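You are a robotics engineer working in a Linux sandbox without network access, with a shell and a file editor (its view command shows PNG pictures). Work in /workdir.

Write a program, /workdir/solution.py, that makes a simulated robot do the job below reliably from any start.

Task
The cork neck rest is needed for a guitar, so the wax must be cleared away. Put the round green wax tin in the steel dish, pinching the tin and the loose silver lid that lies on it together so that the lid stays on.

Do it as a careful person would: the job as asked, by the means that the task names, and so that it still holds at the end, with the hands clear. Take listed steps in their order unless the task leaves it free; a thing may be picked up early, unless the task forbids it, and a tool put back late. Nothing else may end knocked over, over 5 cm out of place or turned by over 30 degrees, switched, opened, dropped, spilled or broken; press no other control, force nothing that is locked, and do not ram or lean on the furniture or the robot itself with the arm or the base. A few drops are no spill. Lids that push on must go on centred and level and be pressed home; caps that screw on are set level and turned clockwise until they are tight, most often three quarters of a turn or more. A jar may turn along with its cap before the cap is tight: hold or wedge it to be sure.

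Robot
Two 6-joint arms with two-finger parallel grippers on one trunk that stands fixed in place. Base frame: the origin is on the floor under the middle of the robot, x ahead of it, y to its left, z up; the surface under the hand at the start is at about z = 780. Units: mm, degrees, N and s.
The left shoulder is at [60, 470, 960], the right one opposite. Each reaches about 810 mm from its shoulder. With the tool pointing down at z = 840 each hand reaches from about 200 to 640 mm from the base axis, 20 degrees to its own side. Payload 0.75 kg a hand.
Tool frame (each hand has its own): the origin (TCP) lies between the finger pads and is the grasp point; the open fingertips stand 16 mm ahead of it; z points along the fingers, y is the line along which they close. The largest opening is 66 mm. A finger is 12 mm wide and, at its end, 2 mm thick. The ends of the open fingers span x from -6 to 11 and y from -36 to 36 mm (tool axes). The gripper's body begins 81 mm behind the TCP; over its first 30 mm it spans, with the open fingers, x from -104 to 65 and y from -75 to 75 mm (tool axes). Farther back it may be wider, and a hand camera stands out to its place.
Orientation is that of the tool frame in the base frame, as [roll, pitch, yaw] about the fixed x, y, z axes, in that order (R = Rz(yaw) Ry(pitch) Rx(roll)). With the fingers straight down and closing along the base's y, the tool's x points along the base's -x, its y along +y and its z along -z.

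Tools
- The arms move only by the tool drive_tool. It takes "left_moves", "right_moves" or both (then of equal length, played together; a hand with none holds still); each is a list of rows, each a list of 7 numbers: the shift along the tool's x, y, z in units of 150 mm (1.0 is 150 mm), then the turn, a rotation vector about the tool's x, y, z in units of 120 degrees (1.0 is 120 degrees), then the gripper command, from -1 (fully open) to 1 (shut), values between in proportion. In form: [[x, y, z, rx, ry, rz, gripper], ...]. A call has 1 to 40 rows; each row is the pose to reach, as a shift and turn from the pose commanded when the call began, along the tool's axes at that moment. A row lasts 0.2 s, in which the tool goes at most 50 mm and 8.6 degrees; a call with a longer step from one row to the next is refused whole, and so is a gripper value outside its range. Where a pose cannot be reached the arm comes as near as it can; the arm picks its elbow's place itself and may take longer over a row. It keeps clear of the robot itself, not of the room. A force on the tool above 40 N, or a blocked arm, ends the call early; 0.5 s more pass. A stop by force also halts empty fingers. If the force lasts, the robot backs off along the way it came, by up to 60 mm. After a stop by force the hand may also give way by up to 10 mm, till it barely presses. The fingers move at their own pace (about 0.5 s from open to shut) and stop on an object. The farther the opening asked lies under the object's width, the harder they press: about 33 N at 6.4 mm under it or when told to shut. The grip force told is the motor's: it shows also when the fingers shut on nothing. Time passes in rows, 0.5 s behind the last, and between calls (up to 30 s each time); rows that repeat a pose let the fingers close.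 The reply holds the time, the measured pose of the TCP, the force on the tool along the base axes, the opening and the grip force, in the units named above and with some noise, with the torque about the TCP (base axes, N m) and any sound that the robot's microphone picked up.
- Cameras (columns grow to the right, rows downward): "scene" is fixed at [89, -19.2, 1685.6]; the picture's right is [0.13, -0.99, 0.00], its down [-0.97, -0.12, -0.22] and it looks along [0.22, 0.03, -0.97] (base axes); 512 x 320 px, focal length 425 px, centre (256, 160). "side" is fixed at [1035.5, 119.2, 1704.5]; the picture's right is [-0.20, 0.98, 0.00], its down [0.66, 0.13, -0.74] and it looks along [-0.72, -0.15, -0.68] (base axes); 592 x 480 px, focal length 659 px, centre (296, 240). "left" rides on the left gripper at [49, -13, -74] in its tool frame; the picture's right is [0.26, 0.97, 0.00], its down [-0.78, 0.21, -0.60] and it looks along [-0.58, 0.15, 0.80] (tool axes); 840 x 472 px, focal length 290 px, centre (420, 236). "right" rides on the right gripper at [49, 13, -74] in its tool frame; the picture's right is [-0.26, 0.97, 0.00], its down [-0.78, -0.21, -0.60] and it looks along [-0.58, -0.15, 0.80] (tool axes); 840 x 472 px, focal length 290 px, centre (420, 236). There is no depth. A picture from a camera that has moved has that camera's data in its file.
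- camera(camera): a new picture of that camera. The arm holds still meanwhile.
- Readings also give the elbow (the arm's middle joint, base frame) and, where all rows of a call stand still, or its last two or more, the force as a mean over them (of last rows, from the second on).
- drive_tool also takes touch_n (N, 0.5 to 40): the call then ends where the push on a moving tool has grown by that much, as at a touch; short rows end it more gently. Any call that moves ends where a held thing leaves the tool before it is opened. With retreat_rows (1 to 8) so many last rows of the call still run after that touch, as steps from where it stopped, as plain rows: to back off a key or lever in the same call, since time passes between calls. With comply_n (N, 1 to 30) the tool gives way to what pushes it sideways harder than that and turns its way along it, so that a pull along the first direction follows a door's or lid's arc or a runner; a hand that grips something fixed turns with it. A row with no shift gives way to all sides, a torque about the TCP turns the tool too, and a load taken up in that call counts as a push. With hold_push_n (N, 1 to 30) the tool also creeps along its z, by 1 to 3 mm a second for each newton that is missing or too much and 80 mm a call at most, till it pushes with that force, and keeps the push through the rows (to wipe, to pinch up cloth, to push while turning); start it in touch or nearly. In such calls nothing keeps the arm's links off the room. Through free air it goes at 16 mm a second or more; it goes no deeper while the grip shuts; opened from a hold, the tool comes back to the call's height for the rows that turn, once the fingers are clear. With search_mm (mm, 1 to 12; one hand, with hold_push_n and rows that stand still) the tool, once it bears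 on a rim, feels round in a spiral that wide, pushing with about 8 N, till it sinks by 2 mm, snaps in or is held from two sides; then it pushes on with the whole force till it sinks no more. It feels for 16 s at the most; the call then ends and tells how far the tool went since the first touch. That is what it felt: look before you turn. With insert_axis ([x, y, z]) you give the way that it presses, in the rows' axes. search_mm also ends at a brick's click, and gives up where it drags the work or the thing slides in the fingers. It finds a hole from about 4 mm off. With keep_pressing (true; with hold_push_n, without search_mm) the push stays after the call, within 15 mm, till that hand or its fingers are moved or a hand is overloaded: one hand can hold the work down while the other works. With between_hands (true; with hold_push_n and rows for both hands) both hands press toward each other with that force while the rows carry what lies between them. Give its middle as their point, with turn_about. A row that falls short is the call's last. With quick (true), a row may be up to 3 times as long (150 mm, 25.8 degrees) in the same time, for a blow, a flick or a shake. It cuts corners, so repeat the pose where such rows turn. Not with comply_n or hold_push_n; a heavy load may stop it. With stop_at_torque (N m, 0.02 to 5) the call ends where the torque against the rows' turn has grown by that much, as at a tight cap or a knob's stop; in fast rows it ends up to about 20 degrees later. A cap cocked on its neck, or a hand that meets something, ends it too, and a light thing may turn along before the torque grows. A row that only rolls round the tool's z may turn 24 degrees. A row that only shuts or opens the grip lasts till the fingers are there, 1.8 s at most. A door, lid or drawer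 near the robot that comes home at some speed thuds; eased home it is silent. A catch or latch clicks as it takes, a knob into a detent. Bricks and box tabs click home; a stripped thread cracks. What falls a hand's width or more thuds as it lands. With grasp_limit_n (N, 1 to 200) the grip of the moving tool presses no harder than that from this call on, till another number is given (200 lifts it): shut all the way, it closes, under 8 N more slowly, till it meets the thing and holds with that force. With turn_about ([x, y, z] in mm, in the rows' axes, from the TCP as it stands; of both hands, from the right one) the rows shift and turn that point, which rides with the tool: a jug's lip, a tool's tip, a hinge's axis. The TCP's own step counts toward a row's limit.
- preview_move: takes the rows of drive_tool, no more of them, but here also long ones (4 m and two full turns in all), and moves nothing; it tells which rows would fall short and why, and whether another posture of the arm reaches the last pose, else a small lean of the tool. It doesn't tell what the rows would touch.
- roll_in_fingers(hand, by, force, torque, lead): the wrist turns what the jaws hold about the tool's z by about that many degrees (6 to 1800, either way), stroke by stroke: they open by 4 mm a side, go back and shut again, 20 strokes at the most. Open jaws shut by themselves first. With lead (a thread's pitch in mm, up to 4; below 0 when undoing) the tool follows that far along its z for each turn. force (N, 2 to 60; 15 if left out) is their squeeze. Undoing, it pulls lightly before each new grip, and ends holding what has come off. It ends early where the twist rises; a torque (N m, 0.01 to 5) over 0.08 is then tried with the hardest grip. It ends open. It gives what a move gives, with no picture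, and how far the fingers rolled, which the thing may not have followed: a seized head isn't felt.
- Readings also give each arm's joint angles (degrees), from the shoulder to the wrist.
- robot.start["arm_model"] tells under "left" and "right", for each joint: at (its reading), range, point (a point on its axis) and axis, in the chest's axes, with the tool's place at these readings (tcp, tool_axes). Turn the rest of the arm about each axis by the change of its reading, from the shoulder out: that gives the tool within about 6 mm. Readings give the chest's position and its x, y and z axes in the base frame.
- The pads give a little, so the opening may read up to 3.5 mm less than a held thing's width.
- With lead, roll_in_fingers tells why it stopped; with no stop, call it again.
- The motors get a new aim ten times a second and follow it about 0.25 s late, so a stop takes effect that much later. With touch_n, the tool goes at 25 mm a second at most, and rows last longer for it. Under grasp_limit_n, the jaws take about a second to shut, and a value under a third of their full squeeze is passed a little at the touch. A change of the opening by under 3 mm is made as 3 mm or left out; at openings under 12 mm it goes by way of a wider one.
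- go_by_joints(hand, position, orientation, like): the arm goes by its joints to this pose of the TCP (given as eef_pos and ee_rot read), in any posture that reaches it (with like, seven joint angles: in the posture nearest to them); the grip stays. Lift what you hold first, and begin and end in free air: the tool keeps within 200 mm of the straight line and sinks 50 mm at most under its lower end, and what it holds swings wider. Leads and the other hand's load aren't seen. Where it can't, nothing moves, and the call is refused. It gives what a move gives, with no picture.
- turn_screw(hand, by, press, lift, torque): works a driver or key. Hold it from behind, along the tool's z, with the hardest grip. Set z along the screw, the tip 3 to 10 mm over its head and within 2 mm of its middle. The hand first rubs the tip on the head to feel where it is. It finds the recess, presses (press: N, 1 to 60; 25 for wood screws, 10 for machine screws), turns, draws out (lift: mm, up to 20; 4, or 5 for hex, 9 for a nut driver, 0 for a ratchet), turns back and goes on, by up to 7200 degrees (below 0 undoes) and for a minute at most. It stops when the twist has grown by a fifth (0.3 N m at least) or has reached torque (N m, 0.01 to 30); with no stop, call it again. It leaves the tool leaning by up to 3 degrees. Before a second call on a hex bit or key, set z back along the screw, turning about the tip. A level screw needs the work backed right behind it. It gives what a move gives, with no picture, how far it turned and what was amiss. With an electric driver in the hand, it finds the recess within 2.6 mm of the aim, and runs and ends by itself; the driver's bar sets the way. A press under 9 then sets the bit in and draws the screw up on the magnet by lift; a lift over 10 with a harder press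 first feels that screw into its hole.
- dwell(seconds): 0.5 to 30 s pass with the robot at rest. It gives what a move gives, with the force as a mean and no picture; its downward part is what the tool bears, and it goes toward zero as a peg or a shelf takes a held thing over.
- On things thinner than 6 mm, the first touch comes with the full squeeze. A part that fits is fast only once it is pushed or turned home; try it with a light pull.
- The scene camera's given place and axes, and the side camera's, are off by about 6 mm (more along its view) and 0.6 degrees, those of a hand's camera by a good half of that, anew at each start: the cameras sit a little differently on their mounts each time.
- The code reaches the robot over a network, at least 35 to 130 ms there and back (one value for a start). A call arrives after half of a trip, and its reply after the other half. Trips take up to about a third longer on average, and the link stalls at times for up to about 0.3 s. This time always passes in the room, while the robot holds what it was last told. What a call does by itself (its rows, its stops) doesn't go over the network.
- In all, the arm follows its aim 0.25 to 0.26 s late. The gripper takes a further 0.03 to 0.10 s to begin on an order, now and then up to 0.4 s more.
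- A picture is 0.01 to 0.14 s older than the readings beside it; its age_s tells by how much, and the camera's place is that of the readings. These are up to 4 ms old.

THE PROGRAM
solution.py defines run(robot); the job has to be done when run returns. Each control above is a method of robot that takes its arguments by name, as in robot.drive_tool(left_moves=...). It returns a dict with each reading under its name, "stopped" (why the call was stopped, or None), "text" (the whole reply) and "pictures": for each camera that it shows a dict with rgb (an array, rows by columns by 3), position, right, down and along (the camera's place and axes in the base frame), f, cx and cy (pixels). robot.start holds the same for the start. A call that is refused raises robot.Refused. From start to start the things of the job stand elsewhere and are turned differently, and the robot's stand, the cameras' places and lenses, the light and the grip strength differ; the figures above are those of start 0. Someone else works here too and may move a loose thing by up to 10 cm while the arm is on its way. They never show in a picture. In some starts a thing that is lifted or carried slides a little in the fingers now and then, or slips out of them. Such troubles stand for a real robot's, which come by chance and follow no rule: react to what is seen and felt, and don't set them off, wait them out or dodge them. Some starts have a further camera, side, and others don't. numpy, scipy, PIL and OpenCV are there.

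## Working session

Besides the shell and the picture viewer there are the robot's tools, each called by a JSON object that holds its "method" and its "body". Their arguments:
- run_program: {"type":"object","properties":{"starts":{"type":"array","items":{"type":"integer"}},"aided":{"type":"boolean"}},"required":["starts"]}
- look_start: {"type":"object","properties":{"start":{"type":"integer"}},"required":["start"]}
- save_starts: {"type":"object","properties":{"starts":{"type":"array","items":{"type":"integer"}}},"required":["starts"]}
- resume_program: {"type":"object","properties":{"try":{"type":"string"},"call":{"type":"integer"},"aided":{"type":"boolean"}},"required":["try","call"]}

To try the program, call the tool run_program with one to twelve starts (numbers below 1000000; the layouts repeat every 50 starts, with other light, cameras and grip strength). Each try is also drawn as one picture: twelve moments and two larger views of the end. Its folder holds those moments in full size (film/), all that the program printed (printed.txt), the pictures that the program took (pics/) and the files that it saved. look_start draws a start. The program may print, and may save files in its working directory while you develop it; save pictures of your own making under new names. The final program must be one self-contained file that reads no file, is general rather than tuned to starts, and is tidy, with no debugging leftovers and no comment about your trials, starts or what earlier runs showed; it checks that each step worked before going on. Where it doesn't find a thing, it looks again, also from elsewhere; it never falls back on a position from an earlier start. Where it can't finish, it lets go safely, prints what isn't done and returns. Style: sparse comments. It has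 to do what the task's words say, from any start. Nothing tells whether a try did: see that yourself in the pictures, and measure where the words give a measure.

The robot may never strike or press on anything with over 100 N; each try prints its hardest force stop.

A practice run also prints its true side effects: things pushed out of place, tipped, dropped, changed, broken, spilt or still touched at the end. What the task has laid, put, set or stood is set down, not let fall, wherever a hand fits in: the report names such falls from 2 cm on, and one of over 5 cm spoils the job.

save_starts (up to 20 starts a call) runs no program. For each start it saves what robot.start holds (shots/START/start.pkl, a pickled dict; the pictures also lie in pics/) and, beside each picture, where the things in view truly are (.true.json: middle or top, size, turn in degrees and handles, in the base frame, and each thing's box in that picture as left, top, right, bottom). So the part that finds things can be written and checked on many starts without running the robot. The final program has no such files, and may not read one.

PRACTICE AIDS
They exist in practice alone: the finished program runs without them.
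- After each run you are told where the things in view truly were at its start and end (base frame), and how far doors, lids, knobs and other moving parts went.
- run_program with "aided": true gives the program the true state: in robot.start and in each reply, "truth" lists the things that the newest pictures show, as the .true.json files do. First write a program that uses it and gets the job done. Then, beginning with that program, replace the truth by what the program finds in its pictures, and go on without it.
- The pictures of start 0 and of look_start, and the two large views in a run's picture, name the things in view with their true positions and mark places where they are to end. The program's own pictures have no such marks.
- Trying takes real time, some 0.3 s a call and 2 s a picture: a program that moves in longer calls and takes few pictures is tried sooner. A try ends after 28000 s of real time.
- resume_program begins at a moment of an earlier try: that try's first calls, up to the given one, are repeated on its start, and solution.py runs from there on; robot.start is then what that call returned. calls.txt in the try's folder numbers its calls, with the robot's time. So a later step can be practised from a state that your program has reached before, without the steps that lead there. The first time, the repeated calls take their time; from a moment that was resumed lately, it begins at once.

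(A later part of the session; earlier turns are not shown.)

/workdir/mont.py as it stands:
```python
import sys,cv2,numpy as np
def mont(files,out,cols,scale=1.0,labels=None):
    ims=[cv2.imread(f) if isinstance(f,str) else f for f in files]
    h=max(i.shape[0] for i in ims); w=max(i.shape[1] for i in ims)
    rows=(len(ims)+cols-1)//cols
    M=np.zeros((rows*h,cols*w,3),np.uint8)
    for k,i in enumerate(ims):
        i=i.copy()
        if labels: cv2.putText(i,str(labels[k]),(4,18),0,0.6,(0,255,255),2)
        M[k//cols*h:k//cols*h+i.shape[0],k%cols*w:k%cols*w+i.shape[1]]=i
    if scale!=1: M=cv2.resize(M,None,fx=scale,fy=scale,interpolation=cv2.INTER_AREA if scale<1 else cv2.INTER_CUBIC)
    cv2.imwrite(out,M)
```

View /workdir/pics/m_scene0.png

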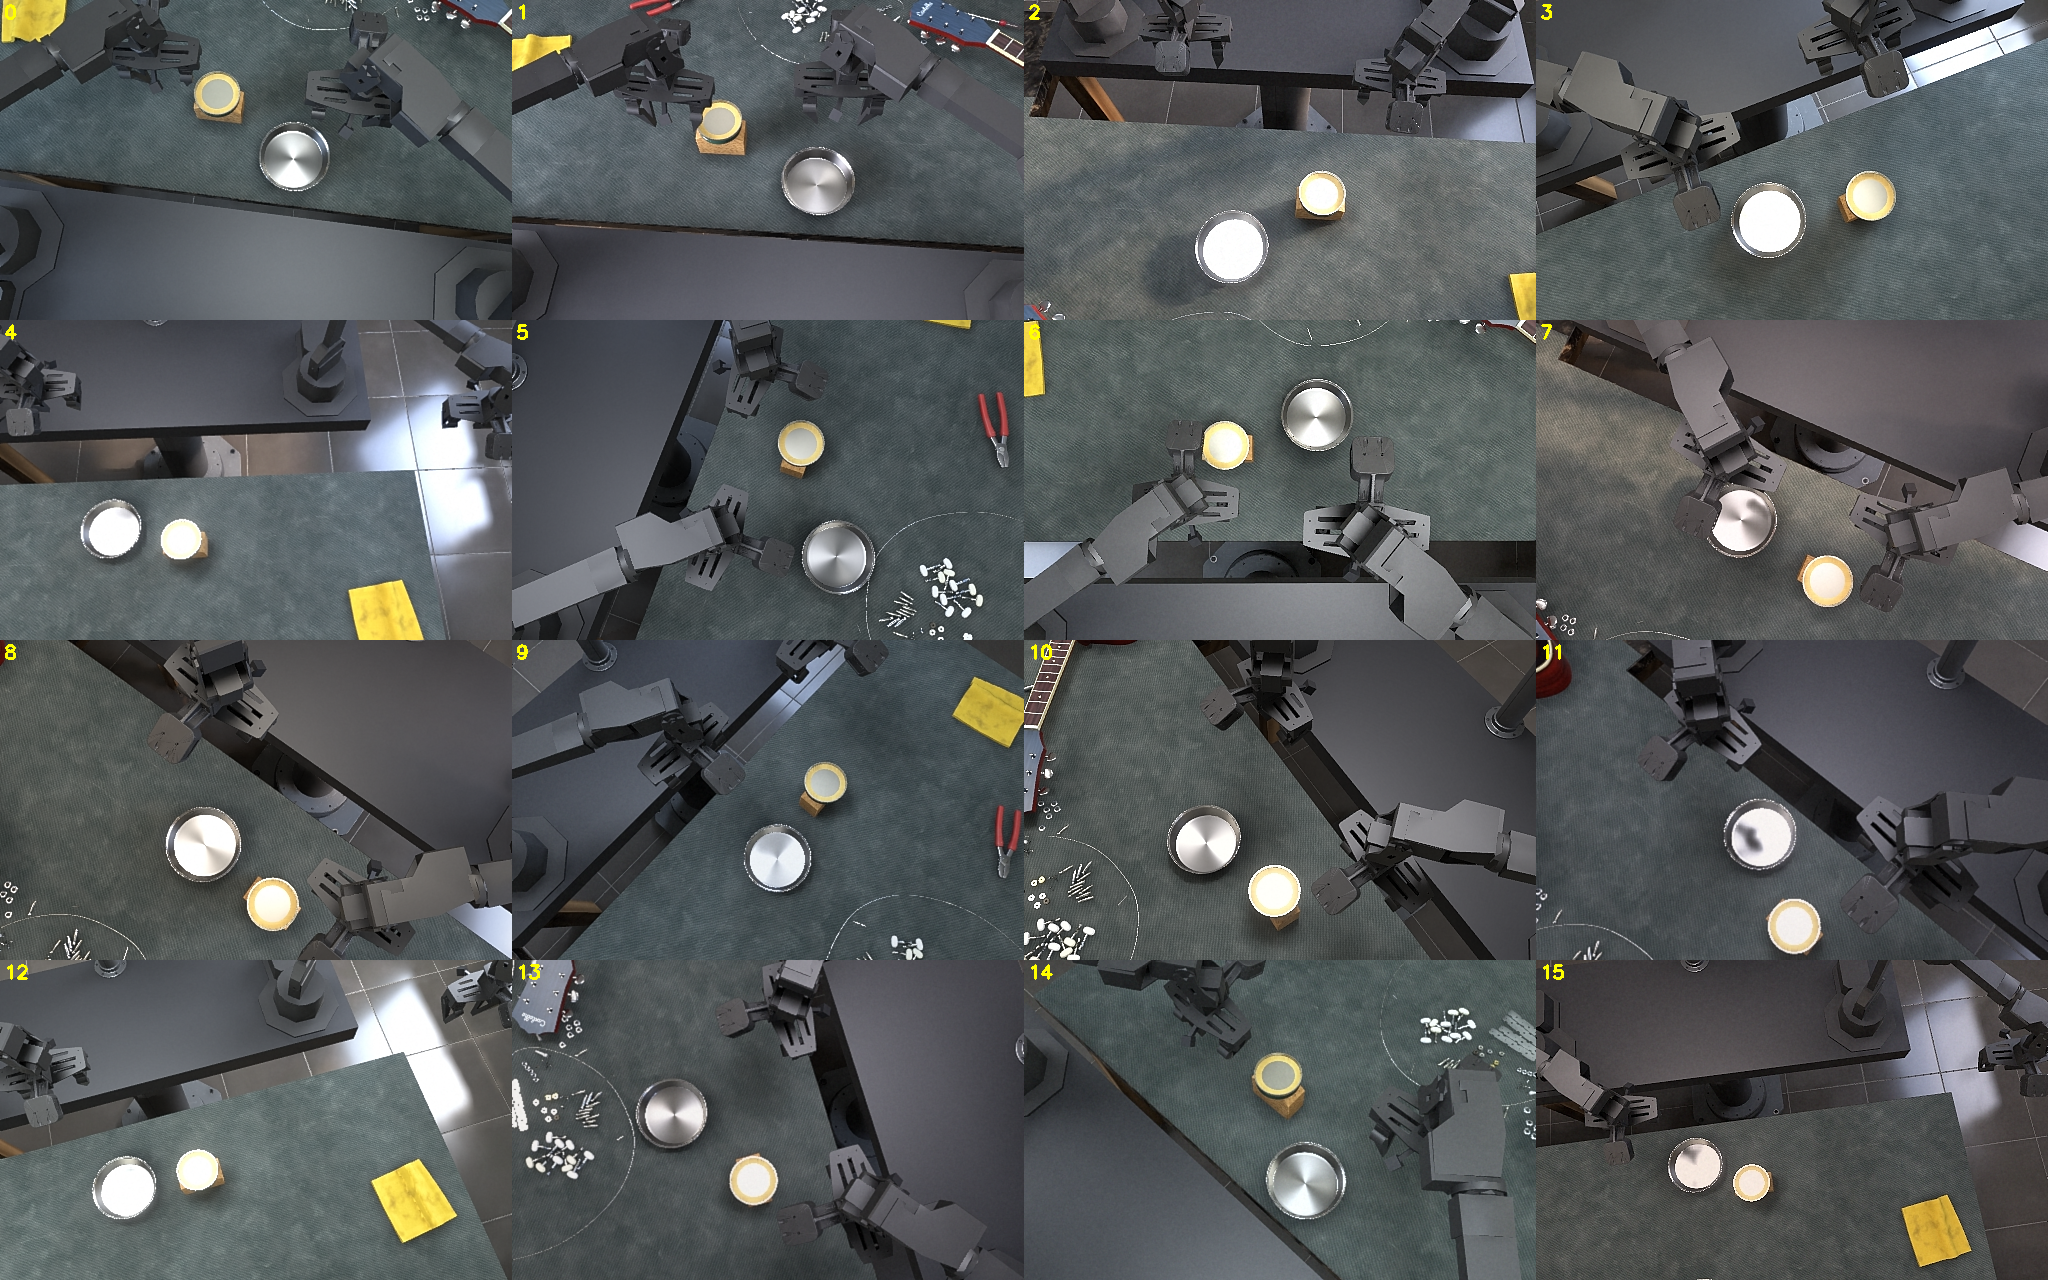

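View /workdir/pics/m_side0.png

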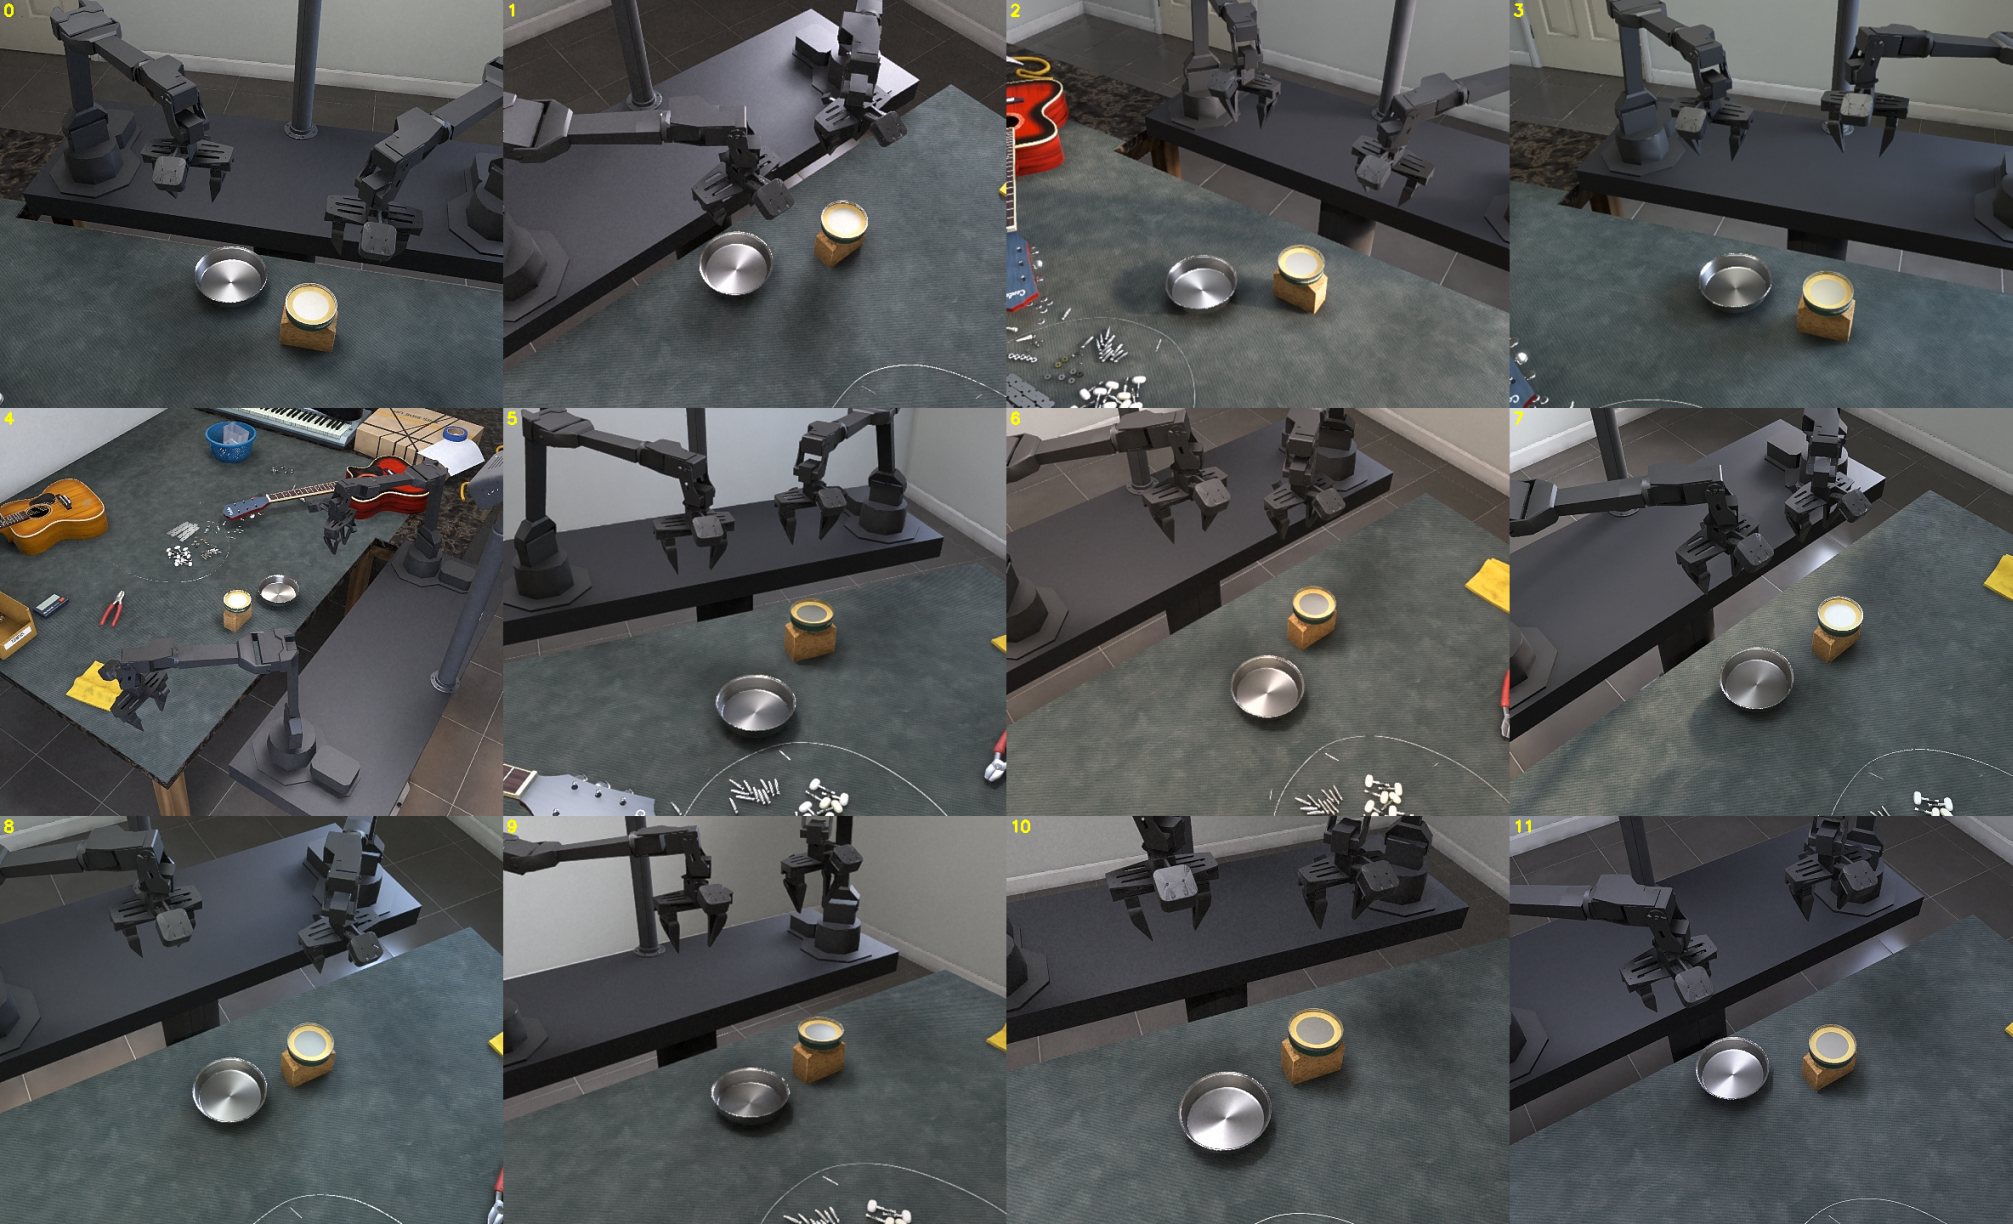

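```bash
cd /workdir; cat > crop.py <<'E'
import json,cv2,numpy as np
from mont import mont
def crops(cam,ids,name,pad=12,size=400):
    out=[]
    for i in ids:
        T=json.load(open(f'shots/{i}/pics/000_{cam}.true.json'))['things']
        b=np.array([t['box'] for t in T if t['name'] in name])
        if not len(b): continue
        l,t,r,bo=b[:,0].min(),b[:,1].min(),b[:,2].max(),b[:,3].max()
        c=((l+r)/2,(t+bo)/2); s=int(max(r-l,bo-t)+2*pad)
        im=cv2.imread(f'shots/{i}/pics/000_{cam}.png')
        p=cv2.getRectSubPix(im,(s,s),(float(c[0]),float(c[1])))
        p=cv2.resize(p,(size,size),interpolation=cv2.INTER_CUBIC)
        cv2.putText(p,str(i),(4,18),0,0.6,(0,255,255),2)
        out.append(p)
    return out
if __name__=='__main__':
    N=('open wax tin','wax tin lid','cork neck rest')
    mont(crops('side',range(12),N),'pics/c1.png',4)
    mont(crops('right',range(14),N)[:12],'pics/c2.png',4)
E
python3 crop.py
```

```text
Traceback (most recent call last):
  File "/workdir/crop.py", line 20, in <module>
    mont(crops('right',range(14),N)[:12],'pics/c2.png',4)
         ~~~~~^^^^^^^^^^^^^^^^^^^^^
  File "/workdir/crop.py", line 7, in crops
    b=np.array([t['box'] for t in T if t['name'] in name])
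                ~^^^^^^^
KeyError: 'box'
```

View /workdir/pics/c1.png

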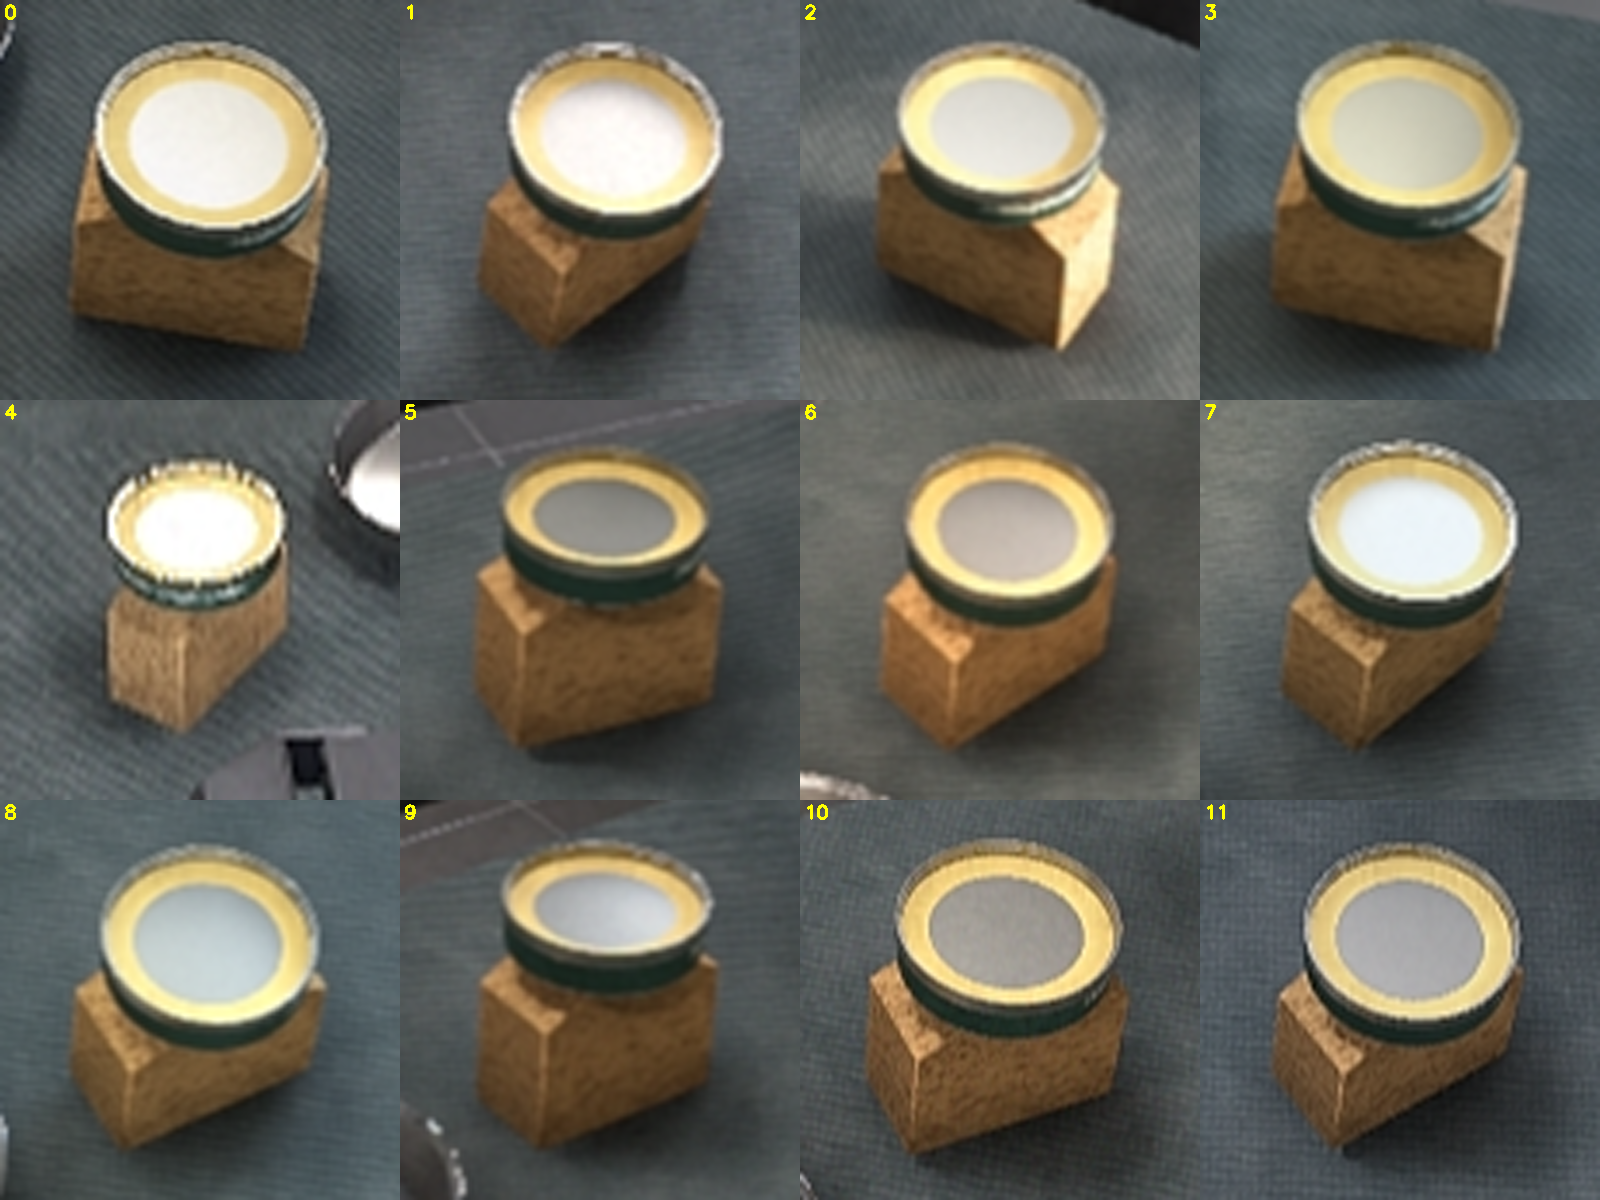

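View /workdir/pics/c2.png

```text
The path /workdir/pics/c2.png does not exist. Please provide a valid path.
```

```bash
cd /workdir; cat > kin.py <<'E'
import numpy as np
from scipy.spatial.transform import Rotation as Rot
from scipy.optimize import least_squares

def unit(v):
    v=np.asarray(v,float); return v/np.linalg.norm(v)
def rpy(R): return Rot.from_matrix(R).as_euler('xyz',degrees=True).tolist()
def from_rpy(a): return Rot.from_euler('xyz',a,degrees=True).as_matrix()
def side_pose(yaw,pitch,up):
    a,p=np.radians([yaw,pitch])
    z=np.array([np.cos(a)*np.cos(p),np.sin(a)*np.cos(p),-np.sin(p)])
    y=up*np.array([np.cos(a)*np.sin(p),np.sin(a)*np.sin(p),np.cos(p)])
    return np.column_stack([np.cross(y,z),y,z])
class Model:
    def __init__(s,start,hand):
        m=start['arm_model'][hand]
        C=np.array(start['chest axes']).T; c=np.array(start['chest position'])
        s.idx=[i for i in range(7) if np.linalg.norm(m['axis'][i])>0.5]
        s.at=np.array(m['at'])[s.idx]; s.rng=np.array(m['range'])[s.idx]
        s.pt=np.array(m['point'])[s.idx]@C.T+c; s.ax=np.array(m['axis'])[s.idx]@C.T
        s.ax/=np.linalg.norm(s.ax,axis=1)[:,None]
        s.tcp=C@np.array(m['tcp'])+c; s.R=C@np.array(m['tool_axes']).T
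    def fk(s,q):
        R=np.eye(3); t=np.zeros(3)
        Rs=Rot.from_rotvec(s.ax*np.radians(q-s.at)[:,None]).as_matrix()
        for Ri,p in zip(Rs,s.pt):
            t=t+R@(p-Ri@p); R=R@Ri
        return R@s.tcp+t,R@s.R
    def ik(s,p,R,q0):
        def f(q):
            a,B=s.fk(q); return np.r_[a-p,200*Rot.from_matrix(B@R.T).as_rotvec()]
        r=least_squares(f,np.clip(q0,s.rng[:,0]+1,s.rng[:,1]-1),bounds=(s.rng[:,0],s.rng[:,1]),max_nfev=60)
        return r.x,np.linalg.norm(r.fun)
E
cat > t1.py <<'E'
from kin import *
import pickle
s=pickle.load(open('shots/0/start.pkl','rb'))
for hand,yaws in (('right',(0,15,30)),('left',(0,-15,-30))):
  m=Model(s,hand)
  for tin in ((400,100),(400,50),(500,100),(500,50)):
    for yaw in yaws:
      for up in (1,-1):
        R=side_pose(yaw,0,up); p=np.array([*tin,875.])-R[:,2]*45
        out=[]
        for q4,q5 in ((90,60),(-90,60),(90,-60),(-90,-60)):
          best=min((m.ik(p,R,np.array([50,20,90,q4,q5,q6])) for q6 in (-120,0,120)),key=lambda a:a[1])
          if best[1]<1 and not any(np.allclose(best[0],o,atol=2) for o in out): out.append(best[0])
        print(hand,tin,yaw,up,[np.round(o).astype(int).tolist() for o in out])
# platform height by triangulation
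def ray(P,u,v): return P['position'],unit(P['along']+P['right']*(u-P['cx'])/P['f']+P['down']*(v-P['cy'])/P['f'])
E
python3 t1.py
```

```text
right (400, 100) 0 1 []
right (400, 100) 0 -1 []
right (400, 100) 15 1 [[78, 58, 71, 72, -70, 43], [78, 58, 71, -108, 70, -137]]
right (400, 100) 15 -1 [[78, 58, 71, 72, -70, -137], [78, 58, 71, -108, 70, 43]]
right (400, 100) 30 1 [[74, 51, 88, 52, -62, 59], [74, 51, 88, -128, 62, -121]]
right (400, 100) 30 -1 [[74, 51, 88, 52, -62, -121], [74, 51, 88, -128, 62, 59]]
right (400, 50) 0 1 [[80, 60, 67, 84, -82, 38], [80, 60, 67, -96, 82, -142]]
right (400, 50) 0 -1 [[80, 60, 67, 84, -82, -142], [80, 60, 67, -96, 82, 38]]
right (400, 50) 15 1 [[77, 51, 88, 68, -72, 52], [77, 51, 88, -112, 72, -128]]
right (400, 50) 15 -1 [[77, 51, 88, 68, -72, -128], [77, 51, 88, -112, 72, 52]]
right (400, 50) 30 1 [[72, 46, 102, 47, -66, 67], [72, 46, 102, -133, 66, -113]]
right (400, 50) 30 -1 [[72, 46, 102, 47, -66, -113], [72, 46, 102, -133, 66, 67]]
right (500, 100) 0 1 []
right (500, 100) 0 -1 []
right (500, 100) 15 1 [[68, 64, 60, 68, -60, 39], [68, 64, 60, -112, 60, -141]]
right (500, 100) 15 -1 [[68, 64, 60, 68, -60, -141], [68, 64, 60, -112, 60, 39]]
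right (500, 100) 30 1 [[63, 56, 77, 44, -52, 59], [63, 56, 77, -136, 52, -121]]
right (500, 100) 30 -1 [[63, 56, 77, 44, -52, -121], [63, 56, 77, -136, 52, 59]]
right (500, 50) 0 1 [[69, 66, 55, 79, -72, 33], [69, 66, 55, -101, 72, -147]]
right (500, 50) 0 -1 [[69, 66, 55, 79, -72, -148], [69, 66, 55, -101, 72, 32]]
right (500, 50) 15 1 [[66, 56, 78, 61, -63, 50], [66, 56, 78, -119, 63, -130]]
right (500, 50) 15 -1 [[66, 56, 77, 61, -63, -130], [66, 56, 77, -119, 63, 50]]
right (500, 50) 30 1 [[60, 50, 91, 37, -57, 68], [60, 50, 91, -143, 57, -112]]
right (500, 50) 30 -1 [[60, 50, 91, 37, -57, -112], [60, 50, 91, -143, 57, 67]]
left (400, 100) 0 1 [[76, 42, 111, 77, -84, -116], [76, 42, 111, -103, 84, 64]]
left (400, 100) 0 -1 [[76, 42, 111, 77, -83, 64], [76, 42, 111, -103, 83, -116]]
left (400, 100) -15 1 [[71, 38, 124, 58, -80, -105], [71, 38, 124, -122, 80, 75]]
left (400, 100) -15 -1 [[71, 38, 124, 58, -80, 75], [71, 38, 124, -122, 80, -105]]
left (400, 100) -30 1 [[63, 36, 134, 33, -81, -96], [63, 35, 134, -147, 81, 84]]
left (400, 100) -30 -1 [[63, 36, 134, 33, -81, 84], [63, 35, 134, -147, 81, -96]]
left (400, 50) 0 1 [[77, 47, 98, 80, -83, -124], [77, 47, 98, -100, 83, 56]]
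left (400, 50) 0 -1 [[77, 47, 98, 79, -83, 56], [77, 47, 98, -101, 83, -124]]
left (400, 50) -15 1 [[74, 41, 113, 61, -77, -112], [74, 41, 113, -119, 77, 68]]
left (400, 50) -15 -1 [[74, 41, 113, 61, -77, 68], [74, 41, 113, -119, 77, -112]]
left (400, 50) -30 1 [[67, 38, 124, 38, -76, -101], [67, 38, 124, -142, 76, 79]]
left (400, 50) -30 -1 [[67, 38, 124, 38, -76, 79], [67, 38, 124, -142, 76, -101]]
left (500, 100) 0 1 [[62, 46, 102, 66, -75, -120], [62, 46, 102, -114, 75, 60]]
left (500, 100) 0 -1 [[62, 46, 102, 66, -75, 60], [62, 46, 102, -114, 75, -120]]
left (500, 100) -15 1 [[56, 41, 114, 44, -72, -107], [56, 41, 114, -136, 72, 73]]
left (500, 100) -15 -1 [[56, 41, 114, 44, -72, 73], [56, 41, 114, -136, 72, -107]]
left (500, 100) -30 1 [[47, 39, 121, 18, -71, -96], [47, 39, 121, -162, 71, 84]]
left (500, 100) -30 -1 [[47, 39, 121, 18, -71, 84], [47, 39, 121, -162, 71, -96]]
left (500, 50) 0 1 [[65, 51, 89, 70, -74, -127], [65, 51, 89, -110, 74, 53]]
left (500, 50) 0 -1 [[65, 51, 89, 70, -74, 53], [65, 51, 89, -110, 74, -127]]
left (500, 50) -15 1 [[60, 45, 104, 50, -68, -114], [60, 45, 104, -130, 68, 66]]
left (500, 50) -15 -1 [[60, 45, 104, 50, -68, 66], [60, 45, 104, -130, 68, -114]]
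left (500, 50) -30 1 [[53, 42, 112, 25, -66, -101], [53, 42, 113, -155, 66, 79]]
left (500, 50) -30 -1 [[53, 42, 113, 25, -66, 79], [53, 42, 113, -155, 66, -101]]
```

```bash
cd /workdir; cat > explore1.py <<'E'

def show(r,h):
    print(h,r[h+'_eef_pos'],r[h+'_ee_rot'],r[h+'_joint angles'],r[h+'_wrist_force'],r[h+'_opening'],r['stopped'],list(r.get('pictures',{})))
def run(robot):
    s=robot.start
    print(s['truth'])
    tin=np.array([500,100,875.])
    def go(h,p,R,like=None):
        try:
            kw=dict(like=like) if like else {}
            r=robot.go_by_joints(hand=h,position=list(map(float,p)),orientation=rpy(R),**kw)
            print('goal',np.round(p,1),np.round(rpy(R),1)); show(r,h)
        except robot.Refused as e: print('refused',e)
    go('left',[400,330,1050],from_rpy([180,0,180]))
    R=side_pose(20,0,1)
    go('right',tin-R[:,2]*140+[0,0,90],R,[63,56,0,77,44,-52,59])
    robot.camera(camera='right')
    go('right',tin-R[:,2]*140+[0,0,20],R,[63,56,0,77,44,-52,59])
    robot.camera(camera='right');robot.camera(camera='side');robot.camera(camera='scene')
    go('right',tin-R[:,2]*85+[0,0,5],R,[63,56,0,77,44,-52,59])
    r=robot.camera(camera='right');print(r['text']);robot.camera(camera='side');robot.camera(camera='scene')
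    R=side_pose(-60,30,1)
    go('left',[440,200,930],R)
    robot.camera(camera='left')
    R=side_pose(-60,30,-1)
    go('left',[440,230,950],R)
    robot.camera(camera='left')
    go('left',[520,170,960],from_rpy([180,0,180]))
    robot.camera(camera='left')
    r=robot.drive_tool(left_moves=[[0,0,-0.1,0,0,0,-1]]); print(r['text']); print(list(r['pictures']))
E
cat kin.py explore1.py > solution.py
```

```text
(no output)
```

{"method": "run_program", "body": {"starts": [2], "aided": true}}

```text
start 2: the program ran to its end; ended at 17 s after 18 calls; force stops 0; side effects: none; picture: runs/003_start2/film.png
truly, at the start (base frame, mm): open wax tin middle [500.0, 100.0, 874.0], turned -90.0 degrees; steel parts dish middle [603.0, -78.0, 801.0], turned 110.0 degrees; wax tin lid middle [500.0, 100.0, 884.0], turned -90.0 degrees; cork neck rest middle [500.0, 100.0, 822.0], turned -90.0 degrees
truly, at the end (base frame, mm): open wax tin middle [500.0, 100.0, 874.0], turned -90.0 degrees; steel parts dish middle [603.0, -78.0, 801.0], turned 110.0 degrees; wax tin lid middle [500.0, 100.0, 884.0], turned -90.0 degrees; cork neck rest middle [500.0, 100.0, 822.0], turned -90.0 degrees; pliers middle [893.0, 296.0, 788.0], turned -65.0 degrees; worm peg middle [847.0, -42.0, 783.0], turned 38.0 degrees; worm peg middle [870.0, -32.0, 783.0], turned -130.0 degrees
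[{'name': 'open wax tin', 'centre': [500.0, 100.0, 874.0], 'size': [90.0, 90.0, 22.0], 'yaw': -90.0, 'tilt': 0, 'foot_top_z': [863.0, 885.0]}, {'name': 'steel parts dish', 'centre': [603.0, -78.0, 801.0], 'size': [150.0, 146.0, 42.0], 'yaw': 110.0, 'tilt': 0, 'foot_top_z': [780.0, 822.0]}, {'name': 'wax tin lid', 'centre': [500.0, 100.0, 884.0], 'size': [95.0, 95.0, 8.0], 'yaw': -90.0, 'tilt': 0, 'foot_top_z': [880.0, 888.0]}, {'name': 'cork neck rest', 'centre': [500.0, 100.0, 822.0], 'size': [100.0, 50.0, 84.0], 'yaw': -90.0, 'tilt': 0, 'foot_top_z': [780.0, 864.0]}]
goal [ 400  330 1050] [180.   0. 180.]
left [403.8, 326.9, 1038.3] [179.4, -1.3, 180.0] [22.6, 3.6, 0.0, 89.8, 0.0, 88.1, 22.6] [15.5, -6.7, 4.4] 66.0 None []
goal [368.4  52.1 965. ] [ 90.   0. 110.]
right [369.6, 52.4, 961.9] [90.7, -0.3, 110.2] [74.9, 39.4, 0.0, 89.7, 66.4, -62.9, 44.9] [1.9, 1.7, 5.1] 66.0 None []
goal [368.4  52.1 895. ] [ 90.   0. 110.]
right [368.9, 48.3, 887.6] [91.2, 0.6, 109.9] [74.9, 48.6, 0.0, 89.1, 63.5, -66.3, 52.3] [-2.1, -14.5, 7.3] 66.0 None []
goal [420.1  70.9 880. ] [ 90.   0. 110.]
right [418.0, 67.4, 871.7] [90.9, 0.3, 109.7] [70.1, 55.6, 0.0, 77.6, 61.1, -61.6, 50.0] [-6.3, -15.7, 7.7] 66.0 None []
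taken
goal [440 200 930] [120.   0.  30.]
left [439.7, 198.7, 930.0] [120.0, -0.3, 29.3] [22.3, 9.8, 0.0, 126.2, 105.0, 33.6, 140.4] [2.1, -0.7, 5.4] 66.0 None []
goal [440 230 950] [-120.    0. -150.]
left [439.4, 229.6, 935.0] [-121.6, -1.5, -149.7] [17.3, 7.2, 0.0, 127.4, 95.8, 36.1, -31.8] [12.2, -4.8, -6.4] 66.0 None []
goal [520 170 960] [180.   0. 180.]
left [518.3, 172.1, 952.0] [179.6, -0.9, -179.9] [32.9, 43.8, 0.0, 43.1, 0.2, 94.1, 33.0] [-26.8, 18.3, -7.7] 66.0 None []
clock: 17.3
left_eef_pos: [518.7, 172.2, 966.6]
left_ee_rot: [179.7, -0.7, -179.9]
left_wrist_force: [-27.4, 19.0, -8.7]
left_moment: [-0.29, -0.27, -0.04]
left_opening: 66.0
left_finger_force: 0.0
left_joint angles: [33.0, 44.0, 0.0, 39.8, 0.1, 97.0, 33.1]
left_elbow: [271.0, 332.9, 1133.9]
right_eef_pos: [419.1, 68.4, 870.9]
right_ee_rot: [90.9, 0.2, 109.8]
right_wrist_force: [-2.7, -7.5, 4.7]
right_moment: [0.07, -0.02, -0.22]
right_opening: 66.0
right_finger_force: 0.0
right_joint angles: [70.0, 55.9, 0.0, 77.2, 61.0, -61.4, 50.0]
right_elbow: [155.9, -205.2, 1079.0]
left joints allow a turn about the tool's z of: [200.0, -140.0]
chest position: [0.0, -0.1, 960.1]
chest axes: [[1.0, 0.0, 0.0], [0.0, 1.0, 0.0], [0.0, 0.0, 1.0]]
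[]
```

```bash
cd /workdir; ls runs/003_start2 runs/003_start2/pics; cat runs/003_start2/calls.txt | cut -c1-150
```

```text
runs/003_start2:
calls.txt
film
film.png
pics
printed.txt
solution.py

runs/003_start2/pics:
000_left.json
000_left.png
000_right.json
000_right.png
000_scene.json
000_scene.png
000_side.json
000_side.png
003_right.json
003_right.png
006_right.json
006_right.png
007_side.json
007_side.png
008_scene.json
008_scene.png
010_right.json
010_right.png
011_side.json
011_side.png
012_scene.json
012_scene.png
014_left.json
014_left.png
017_left.json
017_left.png
019_left.json
019_left.png
1 1.2 s go_by_joints
2 5.0 s go_by_joints
3 5.1 s camera
4 6.1 s go_by_joints
5 6.2 s camera
6 6.3 s camera
7 6.3 s camera
8 7.4 s go_by_joints
9 7.5 s camera
10 7.5 s camera
11 7.6 s camera
12 10.5 s go_by_joints
13 10.6 s camera
14 13.6 s go_by_joints
15 13.7 s camera
16 16.4 s go_by_joints
17 16.5 s camera
18 17.3 s drive_tool
```

View /workdir/runs/003_start2/film.png

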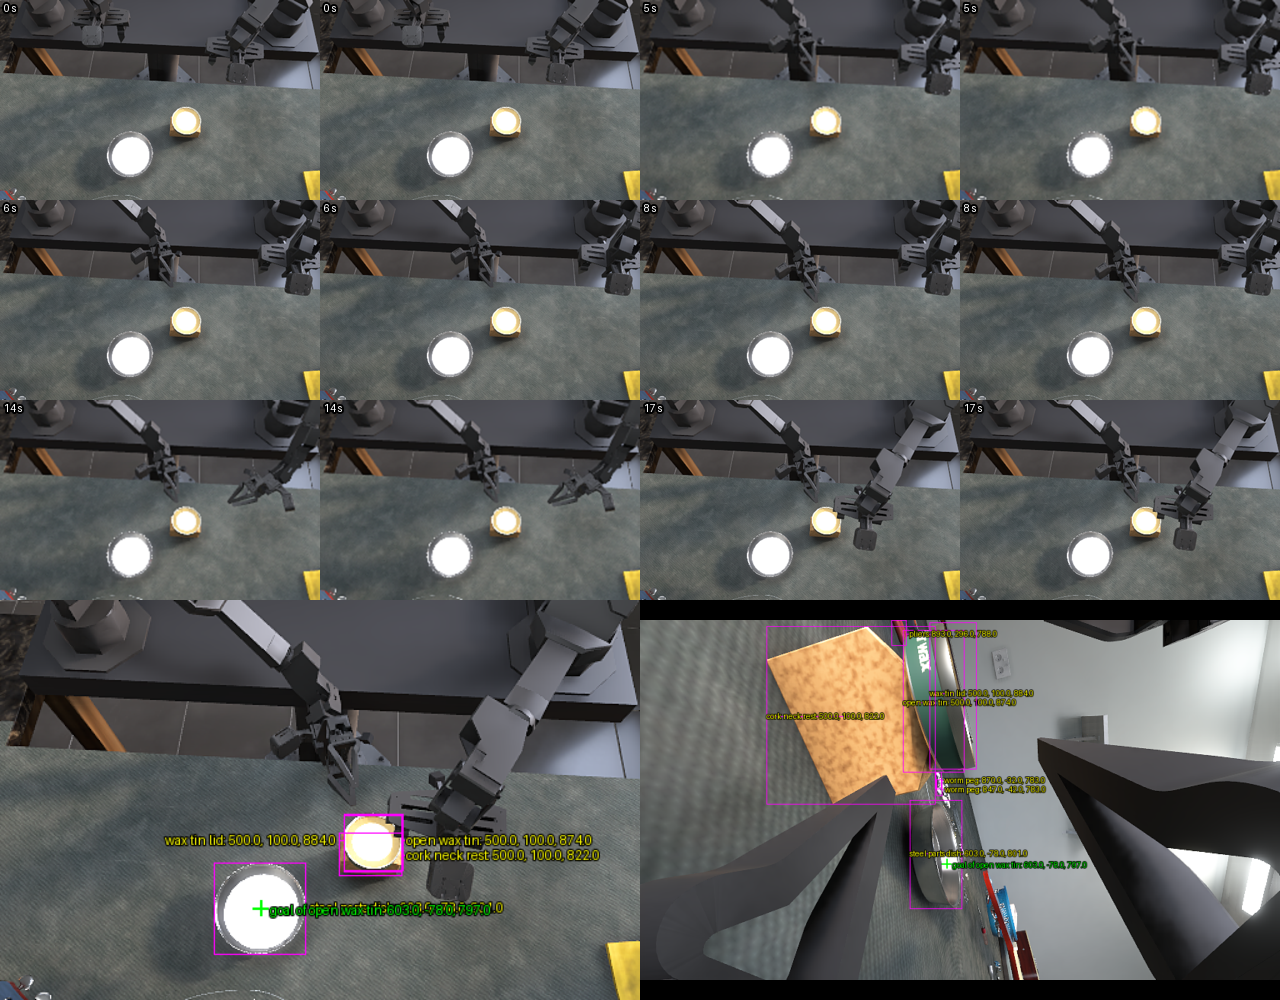

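```bash
cd /workdir; python3 -c "
from mont import mont
d='runs/003_start2/pics/'
mont([d+n+'.png' for n in ['003_right','006_right','010_right','014_left','017_left','019_left']],'pics/e1.png',2)
"
```

```text
(no output)
```

View /workdir/pics/e1.png

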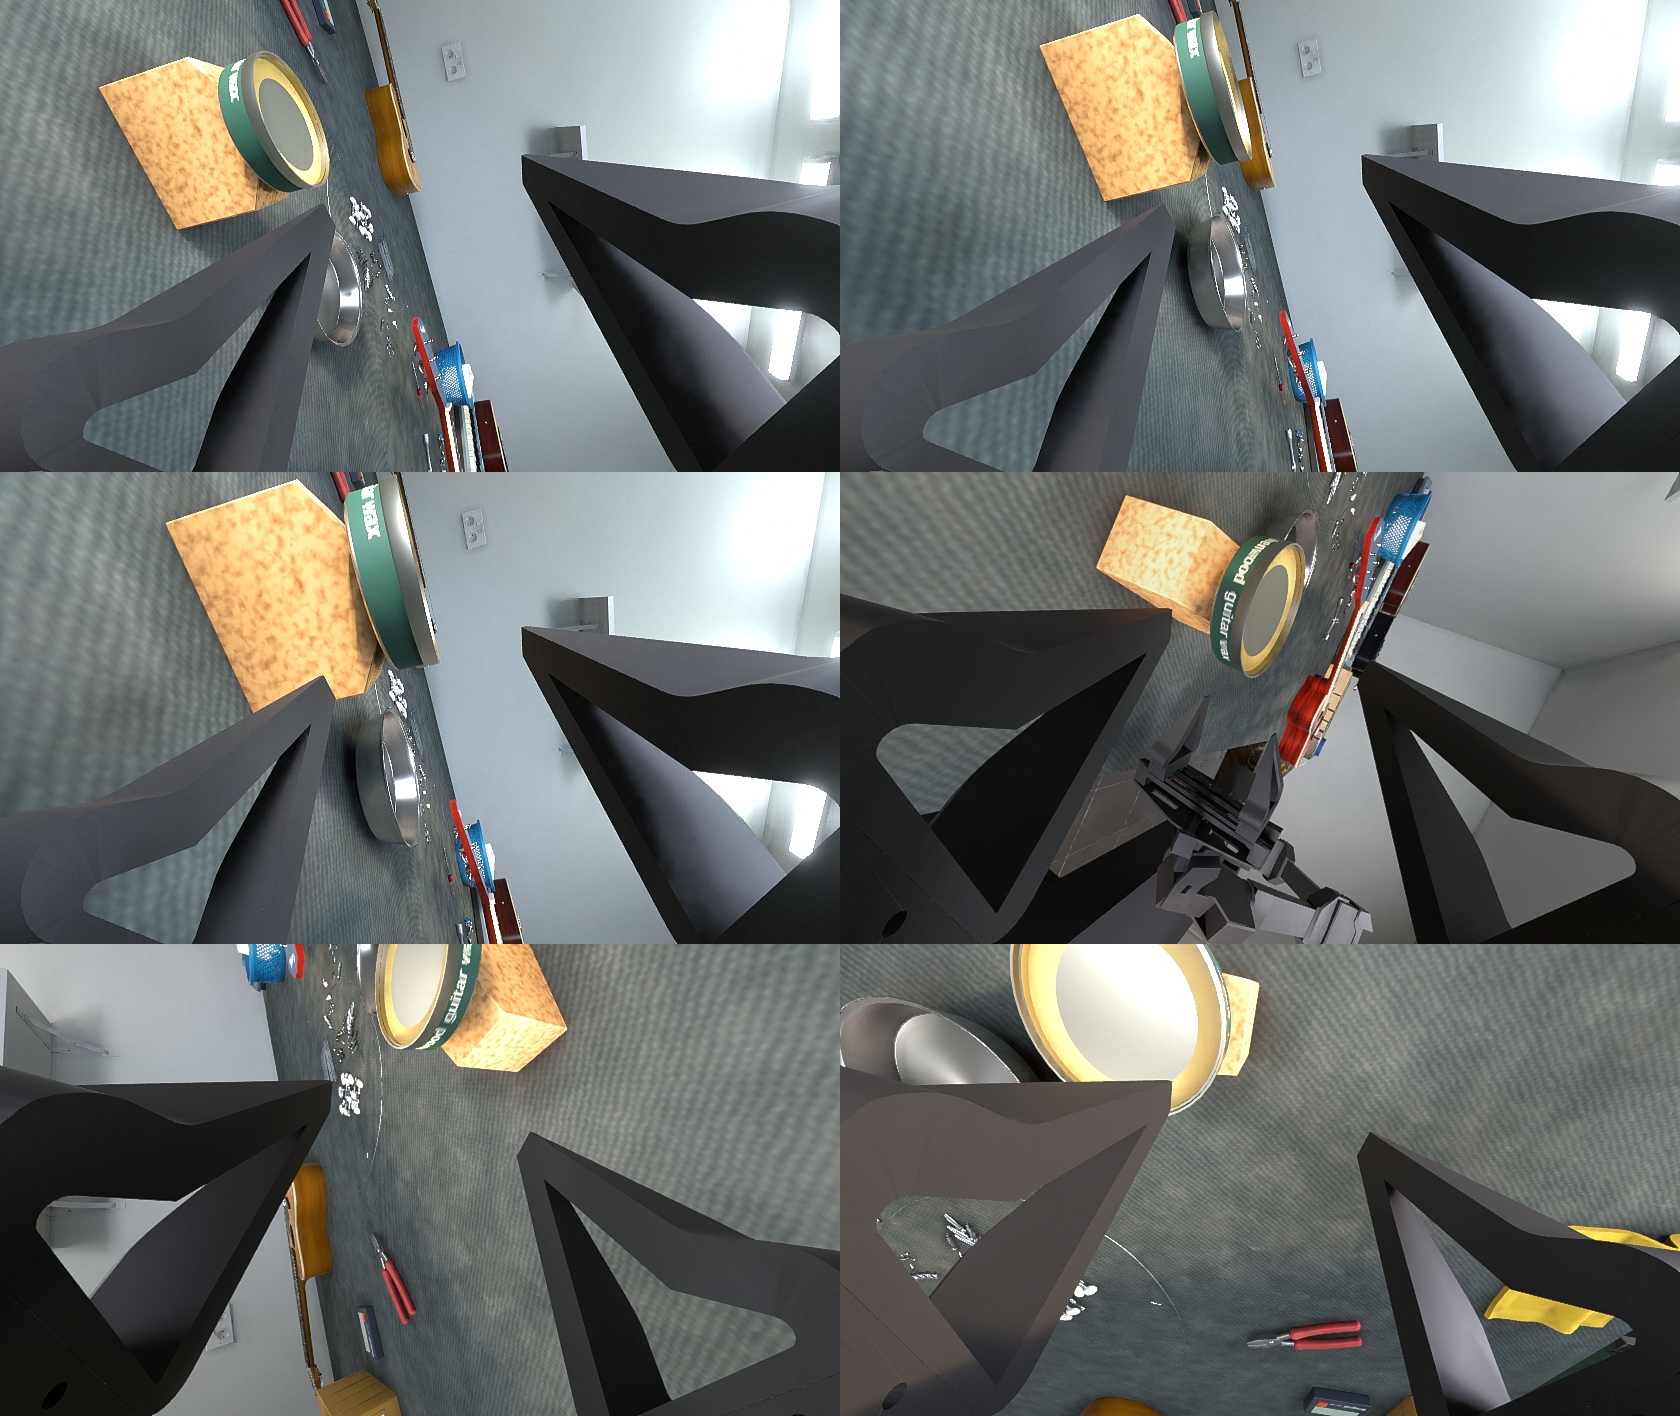

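```bash
cd /workdir; python3 -c "
from mont import mont
import cv2
d='runs/003_start2/pics/'
def c(n,x,y,s=220):
    return cv2.resize(cv2.imread(d+n+'.png')[y:y+s,x:x+s],(770,770),interpolation=cv2.INTER_CUBIC)
mont([c('003_right',170,20),c('010_right',280,0),c('014_left',310,30),c('019_left',170,0,240)],'pics/e1.png',2)
"
```

```text
(no output)
```

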